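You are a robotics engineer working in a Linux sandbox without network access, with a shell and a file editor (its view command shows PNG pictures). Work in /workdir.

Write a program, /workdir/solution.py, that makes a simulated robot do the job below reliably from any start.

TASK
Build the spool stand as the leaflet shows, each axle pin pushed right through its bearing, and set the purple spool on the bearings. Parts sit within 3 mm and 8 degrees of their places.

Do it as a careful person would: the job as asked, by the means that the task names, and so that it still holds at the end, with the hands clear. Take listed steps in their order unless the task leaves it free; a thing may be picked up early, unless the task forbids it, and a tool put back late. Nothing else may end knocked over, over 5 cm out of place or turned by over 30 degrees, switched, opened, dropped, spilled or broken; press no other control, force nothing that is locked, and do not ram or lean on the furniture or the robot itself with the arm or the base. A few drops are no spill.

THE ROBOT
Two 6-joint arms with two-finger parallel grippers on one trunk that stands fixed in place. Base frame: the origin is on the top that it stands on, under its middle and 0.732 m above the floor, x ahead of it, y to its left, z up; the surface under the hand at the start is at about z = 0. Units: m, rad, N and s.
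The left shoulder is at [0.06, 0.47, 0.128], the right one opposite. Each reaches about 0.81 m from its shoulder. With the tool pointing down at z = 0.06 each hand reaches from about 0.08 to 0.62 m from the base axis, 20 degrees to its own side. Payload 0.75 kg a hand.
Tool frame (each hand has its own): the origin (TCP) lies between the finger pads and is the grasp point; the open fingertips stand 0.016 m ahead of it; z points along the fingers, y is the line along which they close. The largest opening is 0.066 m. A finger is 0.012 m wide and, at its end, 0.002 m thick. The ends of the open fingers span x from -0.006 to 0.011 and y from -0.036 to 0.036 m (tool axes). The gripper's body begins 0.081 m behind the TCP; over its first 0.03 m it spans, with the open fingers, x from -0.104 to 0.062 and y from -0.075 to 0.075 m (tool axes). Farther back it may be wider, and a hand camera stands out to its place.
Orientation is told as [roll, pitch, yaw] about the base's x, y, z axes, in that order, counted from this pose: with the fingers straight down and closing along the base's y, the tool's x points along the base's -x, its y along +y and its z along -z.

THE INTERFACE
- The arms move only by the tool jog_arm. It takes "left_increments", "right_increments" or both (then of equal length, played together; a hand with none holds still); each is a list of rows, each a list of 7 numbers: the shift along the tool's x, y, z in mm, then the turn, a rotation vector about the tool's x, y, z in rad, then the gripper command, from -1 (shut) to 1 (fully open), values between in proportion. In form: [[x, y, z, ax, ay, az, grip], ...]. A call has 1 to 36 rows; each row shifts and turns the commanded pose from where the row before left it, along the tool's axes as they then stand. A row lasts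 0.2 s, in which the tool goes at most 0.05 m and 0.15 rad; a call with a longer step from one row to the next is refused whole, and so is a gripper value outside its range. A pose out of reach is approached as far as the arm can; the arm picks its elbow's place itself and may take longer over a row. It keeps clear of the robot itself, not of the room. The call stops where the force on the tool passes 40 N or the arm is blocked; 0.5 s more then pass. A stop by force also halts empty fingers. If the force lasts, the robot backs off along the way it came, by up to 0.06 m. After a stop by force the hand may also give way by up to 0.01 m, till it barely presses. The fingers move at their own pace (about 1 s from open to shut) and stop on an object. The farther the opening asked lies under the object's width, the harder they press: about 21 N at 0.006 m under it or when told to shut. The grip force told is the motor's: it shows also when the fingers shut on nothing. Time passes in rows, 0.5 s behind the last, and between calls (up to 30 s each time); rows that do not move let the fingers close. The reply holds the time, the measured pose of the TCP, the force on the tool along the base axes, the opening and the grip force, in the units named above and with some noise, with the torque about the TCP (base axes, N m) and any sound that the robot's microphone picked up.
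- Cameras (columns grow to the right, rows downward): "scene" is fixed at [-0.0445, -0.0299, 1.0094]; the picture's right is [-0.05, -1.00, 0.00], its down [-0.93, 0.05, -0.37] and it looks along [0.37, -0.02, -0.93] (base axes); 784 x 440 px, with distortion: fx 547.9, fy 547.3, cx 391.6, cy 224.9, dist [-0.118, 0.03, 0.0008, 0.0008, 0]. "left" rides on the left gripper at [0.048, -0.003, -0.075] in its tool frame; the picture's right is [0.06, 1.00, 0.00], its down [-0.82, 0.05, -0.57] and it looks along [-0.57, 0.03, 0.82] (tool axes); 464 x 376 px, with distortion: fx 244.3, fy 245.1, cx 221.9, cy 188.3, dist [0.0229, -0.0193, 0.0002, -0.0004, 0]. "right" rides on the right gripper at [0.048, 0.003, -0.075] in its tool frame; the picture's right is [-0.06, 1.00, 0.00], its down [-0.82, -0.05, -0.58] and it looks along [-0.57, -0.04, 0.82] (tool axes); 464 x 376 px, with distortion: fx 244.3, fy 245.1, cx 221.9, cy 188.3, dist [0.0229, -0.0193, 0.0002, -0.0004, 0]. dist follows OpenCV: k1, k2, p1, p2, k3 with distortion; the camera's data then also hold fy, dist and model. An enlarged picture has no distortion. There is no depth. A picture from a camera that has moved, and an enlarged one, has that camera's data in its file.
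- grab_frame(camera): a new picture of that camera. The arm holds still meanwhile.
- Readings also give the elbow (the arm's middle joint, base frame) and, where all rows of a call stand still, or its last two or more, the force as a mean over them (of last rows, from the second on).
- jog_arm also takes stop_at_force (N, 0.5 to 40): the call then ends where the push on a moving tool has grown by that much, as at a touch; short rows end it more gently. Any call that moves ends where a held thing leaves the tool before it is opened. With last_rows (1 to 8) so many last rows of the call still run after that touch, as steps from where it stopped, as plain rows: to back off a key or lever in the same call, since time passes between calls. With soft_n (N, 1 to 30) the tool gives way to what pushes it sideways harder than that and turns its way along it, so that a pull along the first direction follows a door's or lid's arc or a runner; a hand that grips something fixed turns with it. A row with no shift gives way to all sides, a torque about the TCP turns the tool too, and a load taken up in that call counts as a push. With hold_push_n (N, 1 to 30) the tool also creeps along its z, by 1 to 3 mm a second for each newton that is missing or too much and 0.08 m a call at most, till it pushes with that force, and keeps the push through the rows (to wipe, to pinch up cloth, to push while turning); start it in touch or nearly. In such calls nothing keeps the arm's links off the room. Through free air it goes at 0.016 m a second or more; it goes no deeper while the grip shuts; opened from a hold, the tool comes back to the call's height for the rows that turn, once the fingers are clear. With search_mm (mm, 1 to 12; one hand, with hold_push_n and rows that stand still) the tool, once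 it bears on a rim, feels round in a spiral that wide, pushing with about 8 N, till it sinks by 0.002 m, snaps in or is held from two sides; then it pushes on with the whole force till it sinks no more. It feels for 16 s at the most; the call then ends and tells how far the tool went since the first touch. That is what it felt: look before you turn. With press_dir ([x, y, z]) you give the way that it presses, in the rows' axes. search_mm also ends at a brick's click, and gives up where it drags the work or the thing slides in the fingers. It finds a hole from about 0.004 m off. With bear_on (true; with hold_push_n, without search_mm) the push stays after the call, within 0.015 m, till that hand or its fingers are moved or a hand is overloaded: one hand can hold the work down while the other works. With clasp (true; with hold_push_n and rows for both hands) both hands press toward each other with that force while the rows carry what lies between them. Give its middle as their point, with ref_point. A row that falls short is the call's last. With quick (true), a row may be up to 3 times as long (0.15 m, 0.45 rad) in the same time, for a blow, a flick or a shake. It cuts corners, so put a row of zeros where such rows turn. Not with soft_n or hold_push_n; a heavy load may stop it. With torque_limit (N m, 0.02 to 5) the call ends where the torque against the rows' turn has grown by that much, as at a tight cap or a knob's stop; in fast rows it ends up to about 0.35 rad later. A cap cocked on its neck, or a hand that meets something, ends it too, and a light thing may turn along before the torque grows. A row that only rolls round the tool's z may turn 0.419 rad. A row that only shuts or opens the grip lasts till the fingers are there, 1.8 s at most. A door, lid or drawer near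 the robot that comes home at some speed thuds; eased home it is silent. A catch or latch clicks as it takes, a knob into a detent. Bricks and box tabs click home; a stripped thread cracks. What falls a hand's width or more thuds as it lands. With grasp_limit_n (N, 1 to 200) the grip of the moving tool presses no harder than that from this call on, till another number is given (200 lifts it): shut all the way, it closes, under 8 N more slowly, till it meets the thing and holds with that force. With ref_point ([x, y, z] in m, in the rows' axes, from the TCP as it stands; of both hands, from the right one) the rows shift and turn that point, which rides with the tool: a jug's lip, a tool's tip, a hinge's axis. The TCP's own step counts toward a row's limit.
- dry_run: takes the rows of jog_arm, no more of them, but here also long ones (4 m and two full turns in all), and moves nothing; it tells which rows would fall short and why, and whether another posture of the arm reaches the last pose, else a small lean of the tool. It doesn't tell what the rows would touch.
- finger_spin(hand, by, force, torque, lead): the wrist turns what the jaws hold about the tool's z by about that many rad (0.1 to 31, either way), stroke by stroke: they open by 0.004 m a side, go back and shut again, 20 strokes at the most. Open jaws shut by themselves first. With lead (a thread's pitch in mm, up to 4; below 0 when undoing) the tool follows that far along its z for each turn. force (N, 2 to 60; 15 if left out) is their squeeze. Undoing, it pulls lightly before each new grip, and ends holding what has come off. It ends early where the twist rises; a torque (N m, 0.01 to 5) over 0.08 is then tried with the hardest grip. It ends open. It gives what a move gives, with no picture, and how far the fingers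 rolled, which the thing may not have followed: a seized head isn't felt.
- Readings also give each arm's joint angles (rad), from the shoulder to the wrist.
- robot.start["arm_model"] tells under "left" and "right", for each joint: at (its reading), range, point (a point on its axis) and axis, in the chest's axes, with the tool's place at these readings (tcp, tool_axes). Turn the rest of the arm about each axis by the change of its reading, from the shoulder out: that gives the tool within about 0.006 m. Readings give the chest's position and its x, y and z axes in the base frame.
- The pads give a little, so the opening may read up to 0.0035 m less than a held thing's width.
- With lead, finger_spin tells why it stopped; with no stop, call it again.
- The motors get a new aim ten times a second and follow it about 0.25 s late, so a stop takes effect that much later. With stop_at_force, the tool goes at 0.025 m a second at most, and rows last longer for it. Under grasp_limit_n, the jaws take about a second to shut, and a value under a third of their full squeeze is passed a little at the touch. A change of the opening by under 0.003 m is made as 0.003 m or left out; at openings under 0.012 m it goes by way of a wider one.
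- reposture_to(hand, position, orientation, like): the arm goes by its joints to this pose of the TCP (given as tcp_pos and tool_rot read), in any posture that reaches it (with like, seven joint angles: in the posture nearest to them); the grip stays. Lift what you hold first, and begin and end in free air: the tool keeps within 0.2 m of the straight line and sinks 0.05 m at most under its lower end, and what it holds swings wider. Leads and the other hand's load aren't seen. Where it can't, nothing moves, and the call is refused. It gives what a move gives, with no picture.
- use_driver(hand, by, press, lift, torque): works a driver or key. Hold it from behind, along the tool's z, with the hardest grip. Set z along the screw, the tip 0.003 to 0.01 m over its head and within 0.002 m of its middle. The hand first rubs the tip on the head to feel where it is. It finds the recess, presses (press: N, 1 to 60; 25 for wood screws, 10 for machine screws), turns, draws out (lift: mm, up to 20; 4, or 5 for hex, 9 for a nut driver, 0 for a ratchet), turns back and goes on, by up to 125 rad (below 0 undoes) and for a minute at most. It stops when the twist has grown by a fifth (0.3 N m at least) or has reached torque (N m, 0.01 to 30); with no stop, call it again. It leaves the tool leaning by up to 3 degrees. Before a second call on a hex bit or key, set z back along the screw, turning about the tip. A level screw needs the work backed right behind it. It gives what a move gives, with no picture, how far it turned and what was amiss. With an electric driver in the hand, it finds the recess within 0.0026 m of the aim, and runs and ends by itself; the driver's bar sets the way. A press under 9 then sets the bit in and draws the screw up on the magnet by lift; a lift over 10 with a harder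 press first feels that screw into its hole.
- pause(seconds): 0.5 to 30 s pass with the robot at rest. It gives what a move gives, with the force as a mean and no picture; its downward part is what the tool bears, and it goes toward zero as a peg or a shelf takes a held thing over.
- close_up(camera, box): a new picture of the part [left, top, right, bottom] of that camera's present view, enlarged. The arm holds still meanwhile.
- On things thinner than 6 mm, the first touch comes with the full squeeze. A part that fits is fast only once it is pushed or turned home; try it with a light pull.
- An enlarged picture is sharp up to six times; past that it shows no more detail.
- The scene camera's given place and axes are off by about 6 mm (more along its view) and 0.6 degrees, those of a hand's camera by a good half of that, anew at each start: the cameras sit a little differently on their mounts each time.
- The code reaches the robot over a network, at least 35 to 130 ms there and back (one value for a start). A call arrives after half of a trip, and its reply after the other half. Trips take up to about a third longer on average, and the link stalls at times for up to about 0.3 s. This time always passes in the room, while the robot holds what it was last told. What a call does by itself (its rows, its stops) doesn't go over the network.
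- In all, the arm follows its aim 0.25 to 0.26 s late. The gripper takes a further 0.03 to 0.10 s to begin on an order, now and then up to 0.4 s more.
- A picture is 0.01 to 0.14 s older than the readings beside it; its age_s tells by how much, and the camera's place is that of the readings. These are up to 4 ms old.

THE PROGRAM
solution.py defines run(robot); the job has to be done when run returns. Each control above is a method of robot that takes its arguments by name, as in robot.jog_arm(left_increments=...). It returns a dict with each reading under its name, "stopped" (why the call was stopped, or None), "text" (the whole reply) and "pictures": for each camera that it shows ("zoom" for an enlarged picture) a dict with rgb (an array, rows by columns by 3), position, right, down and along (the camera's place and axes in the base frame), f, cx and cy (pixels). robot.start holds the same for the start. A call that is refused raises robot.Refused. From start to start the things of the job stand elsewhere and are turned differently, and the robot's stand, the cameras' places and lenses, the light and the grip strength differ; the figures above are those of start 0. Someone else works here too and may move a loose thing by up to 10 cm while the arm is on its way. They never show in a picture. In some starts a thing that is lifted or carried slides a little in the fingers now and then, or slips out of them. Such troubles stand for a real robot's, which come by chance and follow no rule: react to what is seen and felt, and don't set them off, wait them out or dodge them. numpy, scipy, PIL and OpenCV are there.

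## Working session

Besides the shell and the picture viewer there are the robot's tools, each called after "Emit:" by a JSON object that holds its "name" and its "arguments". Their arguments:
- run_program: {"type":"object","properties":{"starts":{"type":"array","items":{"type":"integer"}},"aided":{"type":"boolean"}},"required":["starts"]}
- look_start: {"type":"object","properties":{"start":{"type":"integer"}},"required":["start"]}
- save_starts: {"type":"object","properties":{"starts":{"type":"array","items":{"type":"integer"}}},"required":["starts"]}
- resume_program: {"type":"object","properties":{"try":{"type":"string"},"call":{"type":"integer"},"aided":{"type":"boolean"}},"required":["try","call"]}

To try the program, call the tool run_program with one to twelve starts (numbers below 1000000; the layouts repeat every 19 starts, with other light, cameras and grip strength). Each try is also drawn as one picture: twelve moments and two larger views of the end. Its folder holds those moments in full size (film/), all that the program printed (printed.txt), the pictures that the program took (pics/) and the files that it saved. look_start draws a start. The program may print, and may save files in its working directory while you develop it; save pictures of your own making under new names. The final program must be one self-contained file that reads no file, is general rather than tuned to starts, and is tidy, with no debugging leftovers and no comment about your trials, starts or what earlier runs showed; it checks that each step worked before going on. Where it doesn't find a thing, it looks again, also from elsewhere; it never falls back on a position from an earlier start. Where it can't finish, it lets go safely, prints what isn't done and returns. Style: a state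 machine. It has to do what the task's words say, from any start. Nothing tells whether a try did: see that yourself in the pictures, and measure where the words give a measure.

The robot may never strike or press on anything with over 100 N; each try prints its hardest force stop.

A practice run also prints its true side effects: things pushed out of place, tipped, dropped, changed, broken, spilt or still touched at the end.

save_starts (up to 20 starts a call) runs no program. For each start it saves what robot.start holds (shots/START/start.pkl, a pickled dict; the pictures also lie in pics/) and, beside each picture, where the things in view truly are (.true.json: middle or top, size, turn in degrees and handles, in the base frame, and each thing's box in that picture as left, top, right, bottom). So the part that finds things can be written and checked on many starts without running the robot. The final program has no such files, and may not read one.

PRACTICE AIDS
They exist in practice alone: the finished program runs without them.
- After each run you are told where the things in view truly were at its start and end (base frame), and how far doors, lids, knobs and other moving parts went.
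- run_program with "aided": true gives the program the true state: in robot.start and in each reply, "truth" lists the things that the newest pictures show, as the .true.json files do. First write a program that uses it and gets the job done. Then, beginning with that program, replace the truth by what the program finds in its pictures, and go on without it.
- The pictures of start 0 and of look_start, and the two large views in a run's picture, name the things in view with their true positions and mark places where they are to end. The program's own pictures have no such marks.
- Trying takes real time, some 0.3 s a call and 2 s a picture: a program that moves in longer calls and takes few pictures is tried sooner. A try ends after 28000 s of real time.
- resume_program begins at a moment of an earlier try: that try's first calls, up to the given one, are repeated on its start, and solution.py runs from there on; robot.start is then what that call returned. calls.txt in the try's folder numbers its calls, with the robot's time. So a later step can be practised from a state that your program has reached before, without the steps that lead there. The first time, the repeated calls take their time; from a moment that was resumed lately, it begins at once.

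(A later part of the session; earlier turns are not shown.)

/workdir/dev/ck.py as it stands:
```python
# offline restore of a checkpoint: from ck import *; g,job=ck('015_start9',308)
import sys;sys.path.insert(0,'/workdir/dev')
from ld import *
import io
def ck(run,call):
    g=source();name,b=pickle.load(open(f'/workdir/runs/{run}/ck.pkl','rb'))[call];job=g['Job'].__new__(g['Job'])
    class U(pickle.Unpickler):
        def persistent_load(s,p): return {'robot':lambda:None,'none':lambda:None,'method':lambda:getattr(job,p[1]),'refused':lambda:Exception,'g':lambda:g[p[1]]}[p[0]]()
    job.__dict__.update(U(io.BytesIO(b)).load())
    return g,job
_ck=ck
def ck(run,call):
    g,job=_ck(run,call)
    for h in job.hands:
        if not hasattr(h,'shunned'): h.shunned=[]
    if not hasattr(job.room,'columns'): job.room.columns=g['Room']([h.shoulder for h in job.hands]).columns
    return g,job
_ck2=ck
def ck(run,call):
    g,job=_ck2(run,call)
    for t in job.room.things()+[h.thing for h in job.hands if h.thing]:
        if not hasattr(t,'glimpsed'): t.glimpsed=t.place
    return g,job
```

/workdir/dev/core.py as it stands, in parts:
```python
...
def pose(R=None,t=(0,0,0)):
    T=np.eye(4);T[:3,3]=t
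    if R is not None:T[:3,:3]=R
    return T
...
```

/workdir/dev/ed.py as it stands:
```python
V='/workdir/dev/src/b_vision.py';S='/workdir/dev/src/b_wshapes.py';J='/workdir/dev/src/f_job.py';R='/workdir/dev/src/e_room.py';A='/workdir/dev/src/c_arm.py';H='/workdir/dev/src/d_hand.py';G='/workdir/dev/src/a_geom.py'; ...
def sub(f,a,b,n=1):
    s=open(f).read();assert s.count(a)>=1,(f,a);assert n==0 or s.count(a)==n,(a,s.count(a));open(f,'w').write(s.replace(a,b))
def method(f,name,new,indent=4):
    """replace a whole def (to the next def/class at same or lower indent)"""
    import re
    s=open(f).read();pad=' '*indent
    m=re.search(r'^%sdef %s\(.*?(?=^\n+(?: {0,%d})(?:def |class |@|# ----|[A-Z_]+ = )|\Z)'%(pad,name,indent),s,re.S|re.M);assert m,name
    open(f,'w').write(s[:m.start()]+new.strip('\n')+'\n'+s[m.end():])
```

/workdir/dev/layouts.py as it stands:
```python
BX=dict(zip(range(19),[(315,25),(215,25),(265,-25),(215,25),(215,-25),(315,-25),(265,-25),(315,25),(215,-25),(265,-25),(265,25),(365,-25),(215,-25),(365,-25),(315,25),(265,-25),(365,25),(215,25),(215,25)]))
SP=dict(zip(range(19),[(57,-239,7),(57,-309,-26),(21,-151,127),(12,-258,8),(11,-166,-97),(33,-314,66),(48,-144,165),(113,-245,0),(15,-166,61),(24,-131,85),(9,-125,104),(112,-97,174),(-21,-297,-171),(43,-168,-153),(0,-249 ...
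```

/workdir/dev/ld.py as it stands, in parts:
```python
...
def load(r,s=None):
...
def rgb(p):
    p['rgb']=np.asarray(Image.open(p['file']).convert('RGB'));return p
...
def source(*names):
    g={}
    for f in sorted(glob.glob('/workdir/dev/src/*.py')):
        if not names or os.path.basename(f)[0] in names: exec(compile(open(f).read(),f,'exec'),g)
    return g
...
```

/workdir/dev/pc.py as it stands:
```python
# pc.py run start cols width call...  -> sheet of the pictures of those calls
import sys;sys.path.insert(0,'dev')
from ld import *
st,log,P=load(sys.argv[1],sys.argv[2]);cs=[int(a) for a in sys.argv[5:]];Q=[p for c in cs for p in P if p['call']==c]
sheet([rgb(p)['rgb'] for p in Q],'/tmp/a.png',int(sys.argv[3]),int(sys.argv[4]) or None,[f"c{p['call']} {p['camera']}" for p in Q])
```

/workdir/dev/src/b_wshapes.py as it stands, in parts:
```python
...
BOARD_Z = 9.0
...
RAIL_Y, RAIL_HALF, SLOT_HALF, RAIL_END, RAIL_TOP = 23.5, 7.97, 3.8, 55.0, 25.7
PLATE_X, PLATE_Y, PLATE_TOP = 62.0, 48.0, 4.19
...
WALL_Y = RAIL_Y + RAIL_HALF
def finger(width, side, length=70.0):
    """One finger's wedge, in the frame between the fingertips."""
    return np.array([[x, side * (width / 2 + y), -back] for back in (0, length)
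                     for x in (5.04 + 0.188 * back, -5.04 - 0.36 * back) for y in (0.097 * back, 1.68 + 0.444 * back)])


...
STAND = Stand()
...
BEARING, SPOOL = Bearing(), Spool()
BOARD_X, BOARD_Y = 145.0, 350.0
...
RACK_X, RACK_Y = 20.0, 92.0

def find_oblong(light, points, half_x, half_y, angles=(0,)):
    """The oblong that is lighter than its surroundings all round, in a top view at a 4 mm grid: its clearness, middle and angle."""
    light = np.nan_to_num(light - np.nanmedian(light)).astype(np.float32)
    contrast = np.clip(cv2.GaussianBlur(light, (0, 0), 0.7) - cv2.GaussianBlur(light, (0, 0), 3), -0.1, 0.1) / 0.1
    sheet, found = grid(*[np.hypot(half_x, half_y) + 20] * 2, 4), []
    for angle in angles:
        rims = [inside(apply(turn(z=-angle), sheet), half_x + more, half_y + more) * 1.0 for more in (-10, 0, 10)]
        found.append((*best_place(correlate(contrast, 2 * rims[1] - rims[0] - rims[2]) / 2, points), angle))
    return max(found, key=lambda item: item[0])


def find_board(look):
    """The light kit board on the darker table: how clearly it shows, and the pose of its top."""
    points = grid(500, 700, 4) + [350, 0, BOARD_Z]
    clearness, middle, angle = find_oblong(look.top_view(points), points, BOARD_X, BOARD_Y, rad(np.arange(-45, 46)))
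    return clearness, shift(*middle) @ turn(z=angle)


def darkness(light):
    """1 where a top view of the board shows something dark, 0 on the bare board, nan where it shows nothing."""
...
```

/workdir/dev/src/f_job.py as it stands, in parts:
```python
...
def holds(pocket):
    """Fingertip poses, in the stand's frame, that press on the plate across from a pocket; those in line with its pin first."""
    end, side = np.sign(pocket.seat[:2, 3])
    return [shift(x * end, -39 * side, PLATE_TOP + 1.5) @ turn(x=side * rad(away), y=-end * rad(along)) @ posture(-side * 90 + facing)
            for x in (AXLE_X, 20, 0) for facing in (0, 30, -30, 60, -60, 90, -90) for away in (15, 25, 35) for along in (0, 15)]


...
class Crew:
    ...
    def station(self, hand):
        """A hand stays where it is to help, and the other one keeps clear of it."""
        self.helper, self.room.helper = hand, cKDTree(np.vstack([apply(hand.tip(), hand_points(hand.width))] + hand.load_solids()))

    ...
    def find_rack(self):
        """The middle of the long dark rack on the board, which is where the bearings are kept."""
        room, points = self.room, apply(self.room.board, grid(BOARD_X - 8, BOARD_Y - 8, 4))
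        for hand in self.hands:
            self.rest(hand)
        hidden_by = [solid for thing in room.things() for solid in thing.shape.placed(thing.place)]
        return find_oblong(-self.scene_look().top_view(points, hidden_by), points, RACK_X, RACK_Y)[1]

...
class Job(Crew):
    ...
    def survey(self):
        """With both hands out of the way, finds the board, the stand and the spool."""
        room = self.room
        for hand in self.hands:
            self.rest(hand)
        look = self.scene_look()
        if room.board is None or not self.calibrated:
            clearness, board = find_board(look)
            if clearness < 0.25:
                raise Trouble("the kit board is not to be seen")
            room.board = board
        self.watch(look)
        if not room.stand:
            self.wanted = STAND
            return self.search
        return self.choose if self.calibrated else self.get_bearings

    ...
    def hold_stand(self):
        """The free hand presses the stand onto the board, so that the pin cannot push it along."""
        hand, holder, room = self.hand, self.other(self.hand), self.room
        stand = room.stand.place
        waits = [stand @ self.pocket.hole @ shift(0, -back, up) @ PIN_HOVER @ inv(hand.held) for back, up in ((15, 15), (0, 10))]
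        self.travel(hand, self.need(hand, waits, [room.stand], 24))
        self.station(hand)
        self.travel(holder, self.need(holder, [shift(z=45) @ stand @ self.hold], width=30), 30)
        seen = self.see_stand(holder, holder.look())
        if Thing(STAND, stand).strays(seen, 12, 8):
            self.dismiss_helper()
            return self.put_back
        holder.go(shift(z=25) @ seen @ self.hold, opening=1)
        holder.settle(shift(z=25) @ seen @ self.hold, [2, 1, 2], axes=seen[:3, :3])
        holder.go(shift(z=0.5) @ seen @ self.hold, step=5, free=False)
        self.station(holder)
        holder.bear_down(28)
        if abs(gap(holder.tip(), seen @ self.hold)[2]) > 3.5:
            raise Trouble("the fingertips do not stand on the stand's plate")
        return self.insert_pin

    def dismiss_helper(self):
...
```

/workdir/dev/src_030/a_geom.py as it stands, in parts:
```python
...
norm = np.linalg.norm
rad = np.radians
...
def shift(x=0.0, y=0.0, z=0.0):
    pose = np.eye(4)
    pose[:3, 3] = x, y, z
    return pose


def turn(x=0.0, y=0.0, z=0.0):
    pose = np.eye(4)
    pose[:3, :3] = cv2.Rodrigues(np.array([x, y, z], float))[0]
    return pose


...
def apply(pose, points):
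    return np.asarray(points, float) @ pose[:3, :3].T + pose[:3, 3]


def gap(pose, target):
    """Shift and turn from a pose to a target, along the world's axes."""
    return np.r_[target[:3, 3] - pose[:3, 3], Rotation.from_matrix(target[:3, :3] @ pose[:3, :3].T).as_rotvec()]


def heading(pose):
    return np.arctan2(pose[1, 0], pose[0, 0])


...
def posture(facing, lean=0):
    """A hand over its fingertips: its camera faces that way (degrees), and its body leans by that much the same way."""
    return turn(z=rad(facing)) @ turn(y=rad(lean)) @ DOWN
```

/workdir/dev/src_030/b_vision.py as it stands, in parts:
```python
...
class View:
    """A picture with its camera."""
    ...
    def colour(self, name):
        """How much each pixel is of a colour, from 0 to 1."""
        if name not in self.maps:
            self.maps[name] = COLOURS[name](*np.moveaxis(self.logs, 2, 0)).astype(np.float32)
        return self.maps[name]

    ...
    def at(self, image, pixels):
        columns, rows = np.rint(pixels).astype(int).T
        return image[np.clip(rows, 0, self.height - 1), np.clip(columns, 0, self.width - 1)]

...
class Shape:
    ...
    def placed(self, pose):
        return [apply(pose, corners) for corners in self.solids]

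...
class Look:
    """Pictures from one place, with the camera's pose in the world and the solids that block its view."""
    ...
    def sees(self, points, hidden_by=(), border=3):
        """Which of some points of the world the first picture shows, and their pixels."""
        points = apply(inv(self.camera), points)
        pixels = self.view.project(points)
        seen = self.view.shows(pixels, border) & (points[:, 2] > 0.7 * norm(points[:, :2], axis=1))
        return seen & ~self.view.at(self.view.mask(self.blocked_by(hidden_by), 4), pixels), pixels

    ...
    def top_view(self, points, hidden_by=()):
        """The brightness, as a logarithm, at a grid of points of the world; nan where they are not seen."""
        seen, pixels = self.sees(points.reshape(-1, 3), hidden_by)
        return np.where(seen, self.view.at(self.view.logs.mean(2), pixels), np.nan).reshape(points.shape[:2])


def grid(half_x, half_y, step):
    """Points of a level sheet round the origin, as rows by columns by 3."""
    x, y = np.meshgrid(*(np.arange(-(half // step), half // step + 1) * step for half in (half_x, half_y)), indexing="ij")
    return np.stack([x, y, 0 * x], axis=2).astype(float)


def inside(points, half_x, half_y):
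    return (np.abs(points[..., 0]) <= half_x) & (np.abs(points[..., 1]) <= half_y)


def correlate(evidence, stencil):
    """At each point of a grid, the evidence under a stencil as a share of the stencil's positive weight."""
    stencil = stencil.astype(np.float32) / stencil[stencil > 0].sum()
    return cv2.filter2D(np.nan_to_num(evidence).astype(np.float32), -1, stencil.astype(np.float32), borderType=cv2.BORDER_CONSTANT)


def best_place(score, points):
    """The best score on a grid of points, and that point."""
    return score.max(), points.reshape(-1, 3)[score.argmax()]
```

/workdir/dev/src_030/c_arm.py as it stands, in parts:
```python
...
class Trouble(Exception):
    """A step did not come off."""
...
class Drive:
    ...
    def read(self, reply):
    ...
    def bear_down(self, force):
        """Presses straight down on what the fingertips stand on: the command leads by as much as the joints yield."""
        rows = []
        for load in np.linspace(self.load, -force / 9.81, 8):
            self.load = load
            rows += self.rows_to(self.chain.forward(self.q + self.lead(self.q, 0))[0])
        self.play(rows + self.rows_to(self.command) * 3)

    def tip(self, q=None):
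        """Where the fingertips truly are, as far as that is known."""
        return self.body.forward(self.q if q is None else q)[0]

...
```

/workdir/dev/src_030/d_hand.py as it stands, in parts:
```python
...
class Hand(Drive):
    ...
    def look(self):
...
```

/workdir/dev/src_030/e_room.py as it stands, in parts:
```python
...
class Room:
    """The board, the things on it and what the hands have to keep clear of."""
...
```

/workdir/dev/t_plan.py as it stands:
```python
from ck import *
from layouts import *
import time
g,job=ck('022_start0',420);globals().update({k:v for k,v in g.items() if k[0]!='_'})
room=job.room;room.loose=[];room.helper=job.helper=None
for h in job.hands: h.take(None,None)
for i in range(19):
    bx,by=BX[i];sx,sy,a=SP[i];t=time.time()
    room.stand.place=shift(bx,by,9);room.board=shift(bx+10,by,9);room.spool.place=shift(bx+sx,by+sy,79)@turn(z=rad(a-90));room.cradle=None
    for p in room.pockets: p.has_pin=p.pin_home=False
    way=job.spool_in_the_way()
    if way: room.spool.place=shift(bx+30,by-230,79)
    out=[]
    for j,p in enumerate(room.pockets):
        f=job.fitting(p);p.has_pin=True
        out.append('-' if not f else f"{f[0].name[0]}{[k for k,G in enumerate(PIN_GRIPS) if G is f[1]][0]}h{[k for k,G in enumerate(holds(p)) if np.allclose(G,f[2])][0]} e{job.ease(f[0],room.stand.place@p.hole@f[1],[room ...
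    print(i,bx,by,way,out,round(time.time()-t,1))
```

View /tmp/a.png

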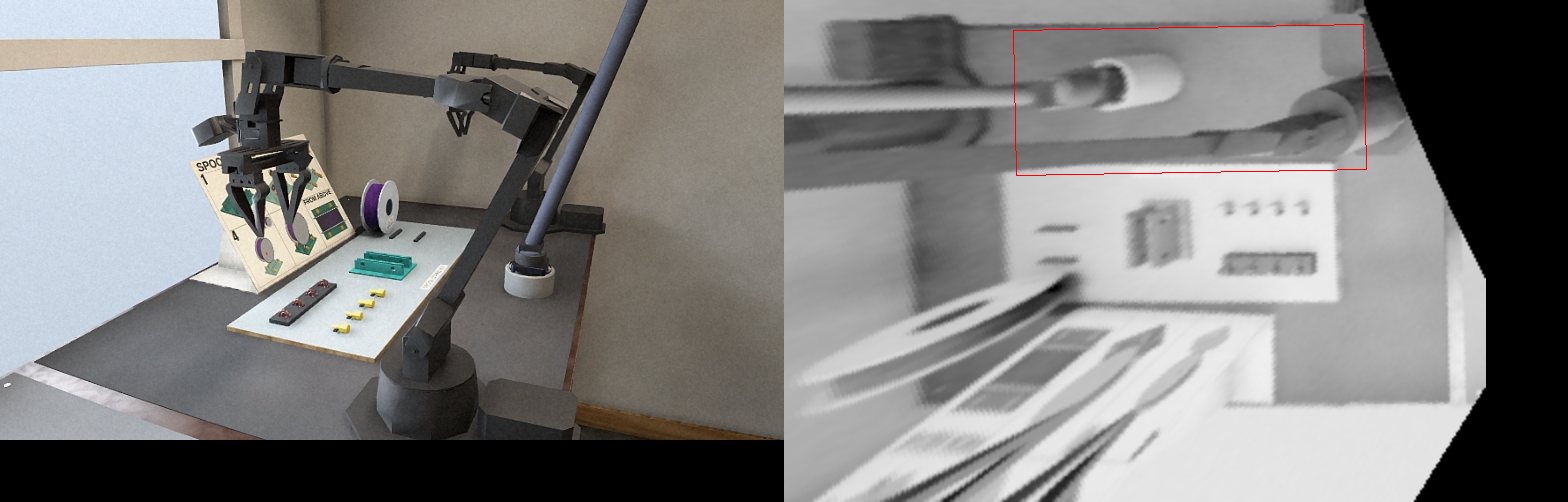

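```bash
cd /workdir/dev; export OMP_NUM_THREADS=1; cat > t_board.py <<'E'
import sys;sys.path.insert(0,'/workdir/dev')
from ld import *
from layouts import *
g=source();globals().update({k:v for k,v in g.items() if k[0]!='_'})
def cases():
    for s in list(range(19))+list(range(100,120)):
        yield f's{s}',s,pickle.load(open(f'/workdir/shots/{s}/start.pkl','rb'))['pictures']['scene']
    for r in (27,29,30,32):
        for d in sorted(glob.glob(f'/workdir/runs/{r:03d}_start*')):
            s=int(d.split('start')[1]);st,log,P=load(r,s);P=[q for q in P if q['camera']=='scene']
            if P: yield f'r{r}_{s}',s,rgb(P[0])
points = grid(500, 700, 4) + [350, 0, BOARD_Z]
if __name__=='__main__':
    C=[]
    for n,s,p in cases():
        v=View(p);C.append((n,s,Look(v,v.pose).top_view(points),v.pose[:3,3]))
    pickle.dump(C,open('/tmp/boards.pkl','wb'));print(len(C))
E
python t_board.py; cat > /tmp/tb.py <<'E'
import sys;sys.path.insert(0,'/workdir/dev')
from t_board import *
C=pickle.load(open('/tmp/boards.pkl','rb'))
def scores(light,rim,clip):
    light = np.nan_to_num(light - np.nanmedian(light)).astype(np.float32)
    contrast = np.clip(cv2.GaussianBlur(light, (0, 0), 0.7) - cv2.GaussianBlur(light, (0, 0), 0.3*rim), -clip, clip) / clip
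    sheet=grid(*[np.hypot(BOARD_X,BOARD_Y) + 30] * 2, 4);S=[]
    A=np.arange(-45,46,3)
    for angle in rad(A):
        rims = [inside(apply(turn(z=-angle), sheet), BOARD_X + more, BOARD_Y + more) * 1.0 for more in (-rim, 0, rim)]
        S.append(correlate(contrast, 2 * rims[1] - rims[0] - rims[2]) / 2)
    return np.array(S),A
for rim,clip in ((10,.1),(20,.1),(20,.2),(30,.2),(30,.35)):
    R=[]
    for n,s,t,cam in C:
        S,A=scores(t,rim,clip);bx,by=BX[s%19];near=(norm(points[...,:2]-[bx+10,by],axis=2)<45)[None]&(np.abs(A)<5)[:,None,None]
        far=(norm(points[...,:2]-[bx+10,by],axis=2)>80)[None]|(np.abs(A)>12)[:,None,None]
        i=np.unravel_index(np.where(near,S,-9).argmax(),S.shape)
        R.append((S[near].max(),S[far].max(),S[far&(points[...,0]>170)[None]].max(),norm(points[i[1],i[2],:2]-[bx+10,by]),n))
    R.sort(key=lambda r:r[0]-r[1])
    print(rim,clip,'err mean/max',np.mean([r[3] for r in R]).round(1),max(r[3] for r in R).round(),'min',min(r[0] for r in R).round(2),[f'{r[4]} {r[0]:.2f}/{r[1]:.2f}/{r[2]:.2f}' for r in R[:5]],flush=True)
E
python /tmp/tb.py
```

```text
81
10 0.1 err mean/max 11.4 28.0 min 0.25 ['r32_45 0.25/0.30/0.30', 's12 0.43/0.38/0.38', 'r27_15 0.44/0.39/0.39', 'r27_22 0.46/0.39/0.39', 'r30_103 0.46/0.39/0.39']
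20 0.1 err mean/max 11.4 33.0 min 0.37 ['r32_45 0.37/0.35/0.35', 'r27_15 0.51/0.49/0.49', 's118 0.45/0.38/0.38', 'r27_22 0.54/0.46/0.46', 'r29_118 0.48/0.38/0.38']
20 0.2 err mean/max 11.3 28.0 min 0.34 ['r27_15 0.47/0.45/0.45', 'r32_45 0.34/0.29/0.29', 'r27_22 0.48/0.42/0.42', 's118 0.41/0.34/0.34', 's12 0.59/0.50/0.50']
30 0.2 err mean/max 11.1 29.0 min 0.4 ['r27_15 0.45/0.43/0.43', 'r32_45 0.40/0.37/0.37', 's118 0.40/0.34/0.34', 'r27_22 0.46/0.39/0.39', 'r29_118 0.43/0.34/0.34']
30 0.35 err mean/max 11.0 29.0 min 0.33 ['r27_15 0.37/0.36/0.36', 's118 0.33/0.30/0.30', 'r32_45 0.34/0.30/0.30', 'r27_22 0.38/0.32/0.32', 's4 0.47/0.41/0.41']
```

```bash
cd /workdir/dev; export OMP_NUM_THREADS=1; cat > /tmp/tb.py <<'E'
import sys;sys.path.insert(0,'/workdir/dev')
from t_board import *
C=pickle.load(open('/tmp/boards.pkl','rb'))
def scores(light,rim,clip,mode):
    light = np.nan_to_num(light - np.nanmedian(light)).astype(np.float32)
    contrast = np.clip(cv2.GaussianBlur(light, (0, 0), 0.7) - cv2.GaussianBlur(light, (0, 0), 0.3*rim), -clip, clip) / clip
    sheet=grid(*[np.hypot(BOARD_X,BOARD_Y) + 30] * 2, 4);S=[]
    A=np.arange(-45,46,3)
    for angle in rad(A):
        own=apply(turn(z=-angle), sheet)
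        rims = [inside(own, BOARD_X + more, BOARD_Y + more) * 1.0 for more in (-rim, 0, rim)]
        ring=2 * rims[1] - rims[0] - rims[2];ends=np.abs(own[...,1])-BOARD_Y>np.abs(own[...,0])-BOARD_X
        if mode=='two': S.append(np.sqrt(np.prod([np.maximum(correlate(contrast,ring*k)/2,0) for k in (ends,~ends)],axis=0)))
        else:
            ks=[ends&(own[...,1]>0),ends&(own[...,1]<0),~ends&(own[...,0]>0),~ends&(own[...,0]<0)]
            s=[correlate(contrast,ring*k)/2 for k in ks]
            S.append(np.mean(s,axis=0) if mode=='mean' else np.prod(np.maximum(s,0)+0.1,axis=0)**.25-0.1)
    return np.array(S),A
for rim,clip,mode in ((20,.15,'two'),(20,.15,'mean'),(20,.15,'prod'),(30,.2,'prod')):
    R=[]
    for n,s,t,cam in C:
        S,A=scores(t,rim,clip,mode);bx,by=BX[s%19];near=(norm(points[...,:2]-[bx+10,by],axis=2)<45)[None]&(np.abs(A)<5)[:,None,None]
        far=(norm(points[...,:2]-[bx+10,by],axis=2)>80)[None]|(np.abs(A)>12)[:,None,None]
        i=np.unravel_index(np.where(near,S,-9).argmax(),S.shape);j=np.unravel_index(np.where(far,S,-9).argmax(),S.shape)
        R.append((S[near].max(),S[far].max(),(points[j[1],j[2],:2]-[bx+10,by]).round(),norm(points[i[1],i[2],:2]-[bx+10,by]),n,A[j[0]]))
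    R.sort(key=lambda r:r[0]/r[1])
    print(rim,clip,mode,'err mean/max',np.mean([r[3] for r in R]).round(1),max(r[3] for r in R).round(),'min',min(r[0] for r in R).round(2),[f'{r[4]} {r[0]:.2f}/{r[1]:.2f} {r[2]} {r[5]}' for r in R[:6]],flush=True)
E
python /tmp/tb.py
```

```text
20 0.15 two err mean/max 11.3 28.0 min 0.33 ['s118 0.40/0.34 [-11. 201.] 0', 'r27_22 0.33/0.28 [  5. 155.] 0', 'r29_118 0.43/0.33 [-11. 201.] 0', 'r32_47 0.68/0.50 [  3. 213.] 0', 'r32_45 0.36/0.26 [ -7. 231.] -3', 'r27_15 0.40/0.28 [ -5. 253.] -3']
20 0.15 mean err mean/max 11.3 28.0 min 0.36 ['s118 0.41/0.34 [-11. 201.] 0', 'r27_15 0.43/0.36 [ -17. -123.] 0', 'r27_22 0.41/0.34 [  5. 155.] 0', 's12 0.56/0.44 [  9. 113.] 0', 'r29_118 0.44/0.34 [-11. 201.] 0', 'r29_22 0.45/0.34 [  5. 155.] 0']
20 0.15 prod err mean/max 11.2 31.0 min 0.27 ['s118 0.30/0.33 [-11. 201.] 0', 'r29_118 0.31/0.33 [-11. 201.] 0', 'r32_45 0.27/0.26 [ -7. 227.] -3', 'r27_22 0.33/0.29 [  5. 155.] 0', 'r32_47 0.59/0.48 [  3. 213.] 0', 's12 0.44/0.36 [   9. -231.] 0']
30 0.2 prod err mean/max 11.2 33.0 min 0.29 ['s118 0.29/0.31 [-19. 197.] 3', 'r32_45 0.30/0.32 [-11. 223.] -3', 'r29_118 0.32/0.33 [-19. 197.] 3', 's4 0.56/0.48 [-11. 197.] 0', 'r27_22 0.36/0.30 [  1. 159.] 0', 'r32_47 0.55/0.44 [  3. 209.] 0']
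```

```bash
cd /workdir/dev; export OMP_NUM_THREADS=1; cat > /tmp/e.py <<'E'
import sys;sys.path.insert(0,'/workdir/dev')
from ed import *
method(S,'find_oblong','''
def find_oblong(light, points, half_x, half_y, rim, angles=(0,), favour=0):
    """The oblong that is lighter than its surroundings all round, in a top view at a 4 mm grid: its score, middle and angle.

    Its edges may lie about half a rim off, and favour adds to the score of each place.
    """
    light = np.nan_to_num(light - np.nanmedian(light)).astype(np.float32)
    contrast = np.clip((cv2.GaussianBlur(light, (0, 0), 0.7) - cv2.GaussianBlur(light, (0, 0), 0.3 * rim)) * 100 / rim, -1, 1)
    sheet, found = grid(*[np.hypot(half_x, half_y) + 2 * rim] * 2, 4), []
    for angle in angles:
        rims = [inside(apply(turn(z=-angle), sheet), half_x + more, half_y + more) * 1.0 for more in (-rim, 0, rim)]
        found.append((*best_place(correlate(contrast, 2 * rims[1] - rims[0] - rims[2]) / 2 + favour, points), angle))
    return max(found, key=lambda item: item[0])
''',0)
method(S,'find_board','''
def find_board(look):
    """The light kit board on the darker table, most likely with the teal stand in its middle: its score, and the pose of its top."""
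    points = grid(500, 700, 4) + [350, 0, BOARD_Z]
    teal = cv2.GaussianBlur(np.nan_to_num(look.top_view(points, colour="teal")), (0, 0), 15)
    score, middle, angle = find_oblong(look.top_view(points), points, BOARD_X, BOARD_Y, 20, rad(np.arange(-45, 46)), 0.5 * teal)
    return score, shift(*middle) @ turn(z=angle)
''',0)
method(V,'top_view','''
    def top_view(self, points, hidden_by=(), colour=None):
        """The brightness as a logarithm, or the share of a colour, at a grid of points of the world; nan where they are not seen."""
        seen, pixels = self.sees(points.reshape(-1, 3), hidden_by)
        image = self.view.colour(colour) if colour else self.view.logs.mean(2)
        return np.where(seen, self.view.at(image, pixels), np.nan).reshape(points.shape[:2])
''')
sub(J,"points, RACK_X, RACK_Y)[1]","points, RACK_X, RACK_Y, 10)[1]")
sub(J,'''            clearness, board = find_board(look)
            if clearness < 0.25:''','''            score, board = find_board(look)
            if score < 0.25:''')
E
python /tmp/e.py; cat > /tmp/tb.py <<'E'
import sys;sys.path.insert(0,'/workdir/dev')
from t_board import *
import time
o=[]
bp=g['best_place']
for n,s,p in cases():
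    v=View(p);look=Look(v,v.pose);bx,by=BX[s%19];far=norm(points[...,:2]-[bx+10,by],axis=2)>80;F=[]
    def spy(sc,pts):
        if sc.shape==far.shape:F.append(sc[far].max())
        return bp(sc,pts)
    g['best_place']=spy;t=time.time();c,board=find_board(look);t=time.time()-t;room=Room([]);room.board=board
    pts=apply(board,grid(BOARD_X-8,BOARD_Y-8,4));hid=STAND.placed(shift(bx,by,9))+SPOOL.placed(shift(bx+SP[s%19][0],by+SP[s%19][1],79)@turn(z=rad(SP[s%19][2]-90)))
    sc,pt,_=find_oblong(-look.top_view(pts,hid),pts,RACK_X,RACK_Y,10)
    o.append((c-max(F),n,round(float(c),2),round(float(max(F)),2),(board[:2,3]-[bx+10,by]).round(),round(np.degrees(heading(board))),'rack',round(float(sc),2),(pt[:2]-[bx+69,by+218]).round(),round(t,1)))
o.sort(key=lambda r:r[0])
for r in o[:8]:print(*r[1:])
print('worst board')
for r in sorted(o,key=lambda r:-norm(r[4]))[:5]:print(*r[1:])
print('worst rack')
for r in sorted(o,key=lambda r:-norm(r[8]))[:5]:print(*r[1:])
print('angles',sorted({r[5] for r in o}))
E
python /tmp/tb.py
```

```text
r27_15 0.76 0.66 [-17.  -7.] -1 rack 0.42 [ -8. -10.] 0.8
r32_45 0.62 0.48 [-7. 27.] 2 rack 0.72 [-10.  27.] 0.8
s106 0.64 0.46 [-1.  1.] -1 rack 0.61 [4. 6.] 0.8
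r27_22 0.72 0.53 [ 1. -9.] 0 rack 0.38 [6. 5.] 0.8
s118 0.63 0.44 [-11.  -3.] 0 rack 0.61 [-10.  -1.] 0.8
s15 0.87 0.67 [-17.   1.] -1 rack 0.42 [-8. -2.] 0.8
r30_103 0.84 0.63 [ -3. -15.] 1 rack 0.51 [ -2. -16.] 1.1
r29_118 0.65 0.44 [-11.  -3.] 0 rack 0.62 [-10.  -1.] 0.9
worst board
r32_45 0.62 0.48 [-7. 27.] 2 rack 0.72 [-10.  27.] 0.8
r32_40 0.96 0.65 [-17.  21.] -1 rack 0.63 [-12.  14.] 0.9
s111 0.92 0.65 [11. 23.] 0 rack 0.67 [16. 25.] 0.7
r27_12 0.8 0.56 [  9. -19.] 0 rack 0.5 [10. -1.] 0.8
s101 0.89 0.57 [ -1. -19.] 0 rack 0.66 [ -4. -17.] 0.8
worst rack
s111 0.92 0.65 [11. 23.] 0 rack 0.67 [16. 25.] 0.7
r32_45 0.62 0.48 [-7. 27.] 2 rack 0.72 [-10.  27.] 0.8
r30_37 1.02 0.69 [17.  7.] 0 rack 0.55 [18. 13.] 0.7
r29_29 1.03 0.68 [11. 15.] 0 rack 0.68 [12. 17.] 1.1
s114 0.85 0.59 [ 9. 11.] 0 rack 0.69 [14. 13.] 0.7
angles [-1, 0, 1, 2]
```

```bash
cd /workdir/dev; export OMP_NUM_THREADS=1; grep "fingers\|agreed" ../runs/032_start50/trace.txt | head -4; cat > /tmp/h.py <<'E'
import sys;sys.path.insert(0,'/workdir/dev')
from ck import *
g,job=ck('032_start50',225);globals().update({k:v for k,v in g.items() if k[0]!='_'})
for run in (29,30,32):
  for d in sorted(glob.glob(f'/workdir/runs/{run:03d}_start*')):
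    CK=pickle.load(open(d+'/ck.pkl','rb'));o=[]
    L=open(d+'/trace.txt').read().splitlines()
    for c,(n,b) in CK.items():
        if n=='hold_stand':
            import io
            class U(pickle.Unpickler):
                def persistent_load(s,p): return g[p[1]] if p[0]=='g' else None
            D=U(io.BytesIO(b)).load();k=[i for i,h in enumerate(holds(D['pocket'])) if np.allclose(h,D['hold'])][0]
            pts=apply(D['hold'],np.vstack([finger(0,s,l) for s in(1,-1) for l in (0,5,10,15,20,25,30)]));pts=pts[pts[:,2]<RAIL_TOP+3]
            go=[l for l in L if c<int(l.split()[0])<c+12 and ' go [' in l][:1]
            o.append(f"h{k} c{np.abs(pts[:,1]).min()-WALL_Y:.1f} "+' '.join(go[0].split('[')[1].split()[:3]) if go else '')
    print(d[-11:],' | '.join(o))
E
python /tmp/h.py; cd ..; python dev/pc.py 032 50 2 464 229 243
```

```text
14    fingers True [-1.2  0.4 -1.7 -0.5 -0.5  0.1]
24    fingers True [ 0.1  1.1  0.6  0.3 -0.5  0.1]
24   agreed left [-15. -11.  -6.  26.  27.  60.] [216.7 -23.6   9.    0.    0.    0.2]
24   agreed right [ -7.  -8.  -2.  48. -11. -30.] [216.8 -22.    9.    0.    0.   -0.1]
29_start103 
29_start118 h10 c3.3 -0. 0.4 -2.4 | h5 c3.3 0. 0.9 -1.7 | h84 c2.7 -0.7 0.1 -0.1 | h43 c2.6 -0.5 -0.5 0.5
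029_start19 
029_start20 h2 c3.0 0. 1. -1. | h2 c3.0 -1.2 0.4 -0.5 | h52 c3.3 0.8 -0.3 -1.6 | h43 c2.6 -0.3 0.1 -0.4
029_start21 h10 c3.3 -1.3 0.5 -1.6 | h5 c3.3 0.5 0.1 -2.1 | h84 c2.7 2. -1.5 0.3 | h75 c5.6 0.5 1.2 0.1
029_start22 h10 c3.3 0.4 0.7 -2.3 | h5 c3.3 0.6 1.5 -1.5 | h90 c0.2 0. 1. 0.4 | h75 c5.6 0.5 1.8 -0.5
029_start23 h10 c3.3 -1.3 0.3 -1.2 | h5 c3.3 -1.5 0.7 -2.3 | h84 c2.7 0.1 -0.5 0.3 | h43 c2.6 0.5 -1.1 0.6
029_start24 h2 c3.0 0.6 -0.4 -1.6 | h2 c3.0 0.6 0.7 -1.2 | h43 c2.6 -0.6 0.5 -0.5 | h43 c2.6 -0.5 0.3 -0.2
029_start26 h2 c3.0 -0.4 0.8 -0.7 | h2 c3.0 -0.6 -0.5 -0.6 | h84 c2.7 -0.1 0.4 -0.1 | h43 c2.6 0.7 -0.1 0.5
029_start28 h10 c3.3 -0.8 0.5 -1.9 | h5 c3.3 -0. -0. -1.6 | h84 c2.7 0.4 -0.9 0.3 | h43 c2.6 -0.5 0.2 0.1
029_start29 h10 c3.3 -0.8 -0.3 -2.7 | h5 c3.3 0.3 0.6 -1.8 | h81 c5.6 -2. -0.8 -0.2 | h43 c2.6 -1.5 0.7 -0.1
029_start30 h10 c3.3 -0.1 -0.7 -1.5 | h5 c3.3 -0.9 0. -1.5 | h43 c2.6 -0.2 -0.3 -0.5 | h43 c2.6 1.1 -1. 0.3
30_start103 h10 c3.3 -0.8 0.8 -1.9 | h5 c3.3 0.6 -0.4 -2.4 | h84 c2.7 -1.2 -1.1 -0.3 | h75 c5.6 0.9 -0.9 -0.8
30_start110 h10 c3.3 -0.9 -0. -1.6 | h5 c3.3 -0.8 -0.1 -1.8 | h84 c2.7 0.1 0.2 0.5 | h43 c2.6 0.8 0.5 0.2
030_start19 h10 c3.3 -0.6 1.1 -1.5 | h5 c3.3 -0.2 1.4 -1.3 | h81 c5.6 -0.5 -0.1 -0.5 | h75 c5.6 -1. 0.3 0.3
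030_start31 h2 c3.0 0.3 -0.4 -0.8 | h5 c3.3 0.6 0.3 -1.6 | h52 c3.3 -0.8 -2.3 -2.3 | h43 c2.6 0.7 0.3 -0.2
030_start32 h10 c3.3 -0.3 1.4 -2.1 | h5 c3.3 -0.5 0.9 -2. | h43 c2.6 -0.9 0. 0.2 | h43 c2.6 -0. -1.1 0.4
030_start33 h10 c3.3 0.2 2. -2.7 | h5 c3.3 -0.2 0.2 -2. | h81 c5.6 2. 0.4 -0.4 | h75 c5.6 0.1 0.9 -1.2
030_start34 h10 c3.3 -0.8 -0.2 -1.3 | h5 c3.3 -0.9 0.3 -1. | h43 c2.6 0.3 -1.6 -0.1 | h75 c5.6 1.9 -0.3 0.
030_start35 h5 c3.3 -0.5 -0.3 -1.7 | h5 c3.3 0.7 -0.8 -0.9 | h43 c2.6 0. -1. 0.9 | h43 c2.6 1.6 1.1 0.4
030_start36 h10 c3.3 -0.2 1.2 -2. | h5 c3.3 1. -0.7 -2. | h81 c5.6 0.5 0.5 0.7 | h75 c5.6 0.2 0.1 0.9
030_start37 h2 c3.0 0.1 -0.1 -1.4 | h2 c3.0 0.8 -0.6 -0.4 | h52 c3.3 -0.4 -1.3 -1.5 | h43 c2.6 0.5 -1.9 -0.2
030_start38 
030_start39 h16 c3.3 -1. 1. -1. | h2 c3.0 0.3 1.2 -0.9 | h52 c3.3 -0.2 -1.6 -2.4 | h43 c2.6 -0.1 -1. 0.2
032_start38 h5 c3.3 1.1 0.6 -1.6 | h2 c3.0 0.1 1.6 -2.7 | h81 c5.6 -0.7 -0.9 -1.3 | h58 c3.3 0.5 -0.1 -2.1
032_start40 h10 c3.3 1.5 0.5 -1.5 | h5 c3.3 0.5 -0.2 -1.7 | h84 c2.7 0.5 0.2 0.6 | h43 c2.6 0.2 1.4 0.9
032_start41 h10 c3.3 -0.2 1.2 -2.1 | h5 c3.3 1.1 -0.4 -1.6 | h90 c0.2 -1.3 -1.7 0.9 | h75 c5.6 -2. -1.2 -0.6
032_start42 h16 c3.3 -0.2 0. -1.2 | h5 c3.3 -0.6 0.9 -0.9 | h84 c2.7 0.4 -0.3 0.1 | h43 c2.6 0.3 0.1 -0.4
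032_start43 h2 c3.0 0.3 0.6 -1.3 | h2 c3.0 -0.2 0.3 -0.6 | h43 c2.6 0. -0.1 -0.4 | h43 c2.6 -0.6 0.6 0.3
032_start44 h10 c3.3 -0.4 0.7 -1.4 | h5 c3.3 -1.5 0.2 -2. | h84 c2.7 -0. -0.3 0.3 | h75 c5.6 0.2 0.9 0.3
032_start45 
032_start46 h10 c3.3 -0.5 0.9 -1.8 | h5 c3.3 -0.5 0.1 -1.6 | h90 c0.2 1.9 -0.2 0.6 | h75 c5.6 1.7 0. -0.7
032_start47 h10 c3.3 -0.3 -0.1 -2. | h5 c3.3 -0.7 0.4 -2. | h84 c2.7 -0.2 -0. 0. | h43 c2.6 -0.5 -0.4 0.8
032_start48 h10 c3.3 1. -0.2 -1.1 | h5 c3.3 1. 0.8 -1.6 | h81 c5.6 0.2 0.5 0.4 | h43 c2.6 -0.9 -0.3 0.3
032_start49 h10 c3.3 -0.4 -0. -1.5 | h5 c3.3 -0.6 0.5 -1.3 | h43 c2.6 0.2 0.3 -0.3 | h43 c2.6 0.9 0.2 -0.1
032_start50 h2 c3.0 0.4 1.3 -1.1 | h5 c3.3 0.4 -0.6 -1.8 | h84 c2.7 -3.4 -6.3 -17.4 | h84 c2.7 -0.5 -0.6 0.8 | h43 c2.6 0.5 -0.3 -0.6
```

View /tmp/a.png

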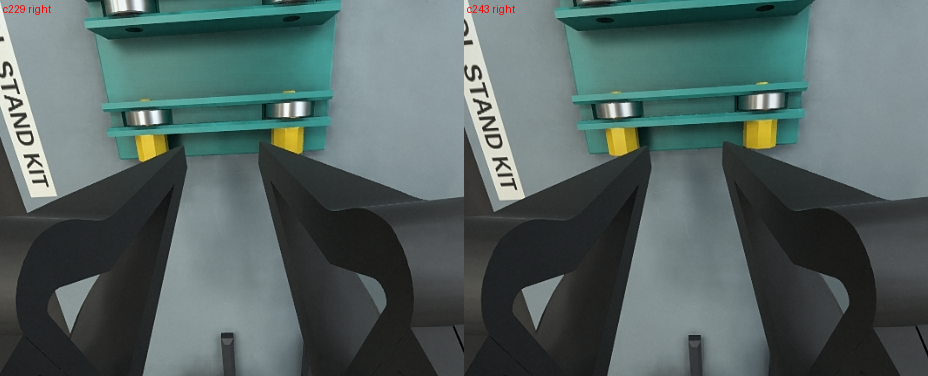

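```bash
cd /workdir/dev; export OMP_NUM_THREADS=1; cat > /tmp/e.py <<'E'
import sys;sys.path.insert(0,'/workdir/dev')
from ed import *
method(J,'holds','''
def holds(pocket):
    """Fingertip poses, in the stand's frame, that press on the plate across from a pocket; those in line with its pin first."""
    end, side = np.sign(pocket.seat[:2, 3])
    poses = [shift(x * end, -40.5 * side, PLATE_TOP + 1.5) @ turn(x=side * rad(away), y=-end * rad(along)) @ posture(facing - side * 90)
             for x in (AXLE_X, 20, 0) for facing in (0, 30, -30, 60, -60, 90, -90) for away in (15, 25, 35) for along in (0, 15)]
    tips = np.vstack([finger(0, way, RAIL_TOP) for way in (1, -1)])
    return [pose for pose in poses if np.abs(apply(pose, tips)[:, 1]).min() > WALL_Y + 3.5]
''',0)
E
python /tmp/e.py; python t_plan.py
```

```text
0 315 25 True ['r1h4 e1.0', 'r1h4 e1.0', 'l0h49 e1.0', 'l0h45 e1.0'] 0.6
1 215 25 False ['r0h2 e1.0', 'r0h2 e1.0', 'l0h36 e1.0', 'l0h31 e1.0'] 0.4
2 265 -25 True ['r1h4 e1.0', 'r1h5 e1.0', 'l0h74 e1.0', 'l0h40 e1.0'] 0.4
3 215 25 False ['r1h12 e1.0', 'r1h4 e0.8', 'l0h36 e1.0', 'l0h45 e1.0'] 0.6
4 215 -25 True ['r1h4 e1.0', 'r1h4 e0.9', 'l0h74 e1.0', 'l0h45 e1.0'] 0.9
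5 315 -25 False ['r0h2 e1.0', 'r0h2 e1.0', 'l0h31 e1.0', 'l0h31 e1.0'] 0.4
6 265 -25 True ['r1h4 e1.0', 'r1h5 e1.0', 'l0h74 e1.0', 'l0h40 e1.0'] 0.4
7 315 25 False ['r0h2 e1.0', 'r0h2 e1.0', 'l0h31 e1.0', 'l0h31 e1.0'] 0.4
8 215 -25 True ['r1h4 e1.0', 'r1h4 e0.9', 'l0h74 e1.0', 'l0h45 e1.0'] 0.4
9 265 -25 True ['r1h4 e1.0', 'r1h5 e1.0', 'l0h74 e1.0', 'l0h40 e1.0'] 0.4
10 265 25 True ['r1h4 e1.0', 'r1h5 e1.0', 'l0h49 e1.0', 'l0h45 e1.0'] 0.4
11 365 -25 True ['r1h4 e1.0', 'r1h4 e1.0', 'l0h57 e1.0', 'l0h40 e1.0'] 0.4
12 215 -25 False ['r0h2 e1.0', 'r1h4 e0.9', 'l0h36 e1.0', 'l0h31 e1.0'] 0.4
13 365 -25 True ['r1h4 e1.0', 'r1h4 e1.0', 'l0h57 e1.0', 'l0h40 e1.0'] 0.3
14 315 25 False ['r1h4 e1.0', 'r1h4 e1.0', 'l0h36 e1.0', 'l0h45 e1.0'] 1.1
15 265 -25 True ['r1h4 e1.0', 'r1h5 e1.0', 'l0h74 e1.0', 'l0h40 e1.0'] 1.1
16 365 25 False ['r1h4 e0.8', 'r1h4 e1.0', 'l0h36 e1.0', 'l0h40 e1.0'] 0.5
17 215 25 True ['r1h12 e1.0', 'r1h4 e0.8', 'l0h49 e1.0', 'l0h45 e1.0'] 0.4
18 215 25 False ['r0h2 e1.0', 'r0h2 e1.0', 'l0h36 e1.0', 'l0h31 e1.0'] 0.4
```

```bash
cd /workdir; export OMP_NUM_THREADS=1; cat > /tmp/e.py <<'E'
import sys;sys.path.insert(0,'/workdir/dev')
from ed import *
sub(J,'''        self.station(holder)
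        holder.bear_down(28)
        if abs(gap(holder.tip(), seen @ self.hold)[2]) > 3.5:
            raise Trouble("the fingertips do not stand on the stand's plate")
''','''        self.station(holder)
        if gap(holder.tip(), seen @ self.hold)[2] > -6:
            holder.bear_down(28)
        if abs(gap(holder.tip(), seen @ self.hold)[2]) > 3.5:
            raise Trouble("the fingertips do not stand on the stand's plate")
''')
E
python /tmp/e.py; cat > dev/odd.py <<'E'
# odd.py RUN... : unusual state successions (strays, retries)
import sys,glob
for d in sorted(sum([glob.glob(f'/workdir/runs/{r}_start*') for r in sys.argv[1:]],[])):
    S=[(int(w[0]),w[1]) for w in (l.split() for l in open(d+'/trace.txt')) if len(w)>1 and w[1].isupper() and w[0].isdigit()]
    o=[f'{a[1]}>{b[1]}@{a[0]}' for a,b in zip(S,S[1:]) if (a[1],b[1]) in {('LOCATE','CHOOSE'),('GRASP','CHOOSE'),('SEAT_BEARING','SEAT_BEARING'),('HOLD_STAND','PUT_BACK'),('WATCH_STAND','WATCH_STAND'),('SEAT_BEARING','RELAY')} or b[1]=='RECOVER']
    if o: print(d[14:],*o[:8])
E
python dev/odd.py 027 029 030 032
```

```text
027_start12 LOCATE>CHOOSE@297
027_start18 LOCATE>CHOOSE@282
027_start22 SEARCH>RECOVER@25 SURVEY>RECOVER@42 SURVEY>RECOVER@43 SURVEY>RECOVER@44 SURVEY>RECOVER@45 SURVEY>RECOVER@46
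027_start25 LOCATE>CHOOSE@135
027_start27 HOLD_STAND>RECOVER@284
029_start103 SURVEY>RECOVER@0 SURVEY>RECOVER@2 SURVEY>RECOVER@2 SURVEY>RECOVER@2 SURVEY>RECOVER@2 SURVEY>RECOVER@2
029_start118 GRASP>RECOVER@70 LOCATE>CHOOSE@254
029_start19 SURVEY>RECOVER@0 SURVEY>RECOVER@2 SURVEY>RECOVER@2 SURVEY>RECOVER@2 SURVEY>RECOVER@2 SURVEY>RECOVER@2
029_start20 LOCATE>CHOOSE@240 LOCATE>CHOOSE@292
029_start22 SEAT_BEARING>RECOVER@99 LOCATE>CHOOSE@251 LOCATE>CHOOSE@303
029_start23 SET_SPOOL>RECOVER@364
029_start26 LOCATE>CHOOSE@177 LOCATE>CHOOSE@239 LOCATE>CHOOSE@301
030_start103 LOCATE>CHOOSE@95 LOCATE>CHOOSE@313
030_start32 LOCATE>CHOOSE@257
030_start34 LOCATE>CHOOSE@246 LOCATE>CHOOSE@323
030_start35 GRASP>RECOVER@52 SET_SPOOL>RECOVER@436 SET_SPOOL>RECOVER@451
030_start36 LOCATE>CHOOSE@142
030_start38 PARK_SPOOL>RECOVER@80 PARK_SPOOL>RECOVER@84 PARK_SPOOL>RECOVER@112 PARK_SPOOL>RECOVER@116 PARK_SPOOL>RECOVER@144 PARK_SPOOL>RECOVER@148
030_start39 LOCATE>CHOOSE@118 LOCATE>CHOOSE@180 LOCATE>CHOOSE@253 INSERT_PIN>RECOVER@322
032_start38 LOCATE>CHOOSE@171
032_start44 LOCATE>CHOOSE@323
032_start45 SEARCH>RECOVER@5 SURVEY>RECOVER@11 SURVEY>RECOVER@11 SURVEY>RECOVER@11 SURVEY>RECOVER@11 SURVEY>RECOVER@11
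032_start48 LOCATE>CHOOSE@161 LOCATE>CHOOSE@174 LOCATE>CHOOSE@236 LOCATE>CHOOSE@302 LOCATE>CHOOSE@347
032_start49 LOCATE>CHOOSE@203
032_start50 HOLD_STAND>RECOVER@225
```

Emit:
{"name": "save_starts", "arguments": {"starts": [200,201,202,203,204,205,206,207,208,209,210,211,212,213,214,215,216,217,218,219]}}

```text
shots/200: start.pkl, pics/000_scene.true.json, pics/000_right.true.json, pics/000_left.true.json
shots/201: start.pkl, pics/000_scene.true.json, pics/000_right.true.json, pics/000_left.true.json
shots/202: start.pkl, pics/000_scene.true.json, pics/000_right.true.json, pics/000_left.true.json
shots/203: start.pkl, pics/000_scene.true.json, pics/000_right.true.json, pics/000_left.true.json
shots/204: start.pkl, pics/000_scene.true.json, pics/000_right.true.json, pics/000_left.true.json
shots/205: start.pkl, pics/000_scene.true.json, pics/000_right.true.json, pics/000_left.true.json
shots/206: start.pkl, pics/000_scene.true.json, pics/000_right.true.json, pics/000_left.true.json
shots/207: start.pkl, pics/000_scene.true.json, pics/000_right.true.json, pics/000_left.true.json
shots/208: start.pkl, pics/000_scene.true.json, pics/000_right.true.json, pics/000_left.true.json
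shots/209: start.pkl, pics/000_scene.true.json, pics/000_right.true.json, pics/000_left.true.json
shots/210: start.pkl, pics/000_scene.true.json, pics/000_right.true.json, pics/000_left.true.json
shots/211: start.pkl, pics/000_scene.true.json, pics/000_right.true.json, pics/000_left.true.json
shots/212: start.pkl, pics/000_scene.true.json, pics/000_right.true.json, pics/000_left.true.json
shots/213: start.pkl, pics/000_scene.true.json, pics/000_right.true.json, pics/000_left.true.json
shots/214: start.pkl, pics/000_scene.true.json, pics/000_right.true.json, pics/000_left.true.json
shots/215: start.pkl, pics/000_scene.true.json, pics/000_right.true.json, pics/000_left.true.json
shots/216: start.pkl, pics/000_scene.true.json, pics/000_right.true.json, pics/000_left.true.json
shots/217: start.pkl, pics/000_scene.true.json, pics/000_right.true.json, pics/000_left.true.json
shots/218: start.pkl, pics/000_scene.true.json, pics/000_right.true.json, pics/000_left.true.json
shots/219: start.pkl, pics/000_scene.true.json, pics/000_right.true.json, pics/000_left.true.json
```

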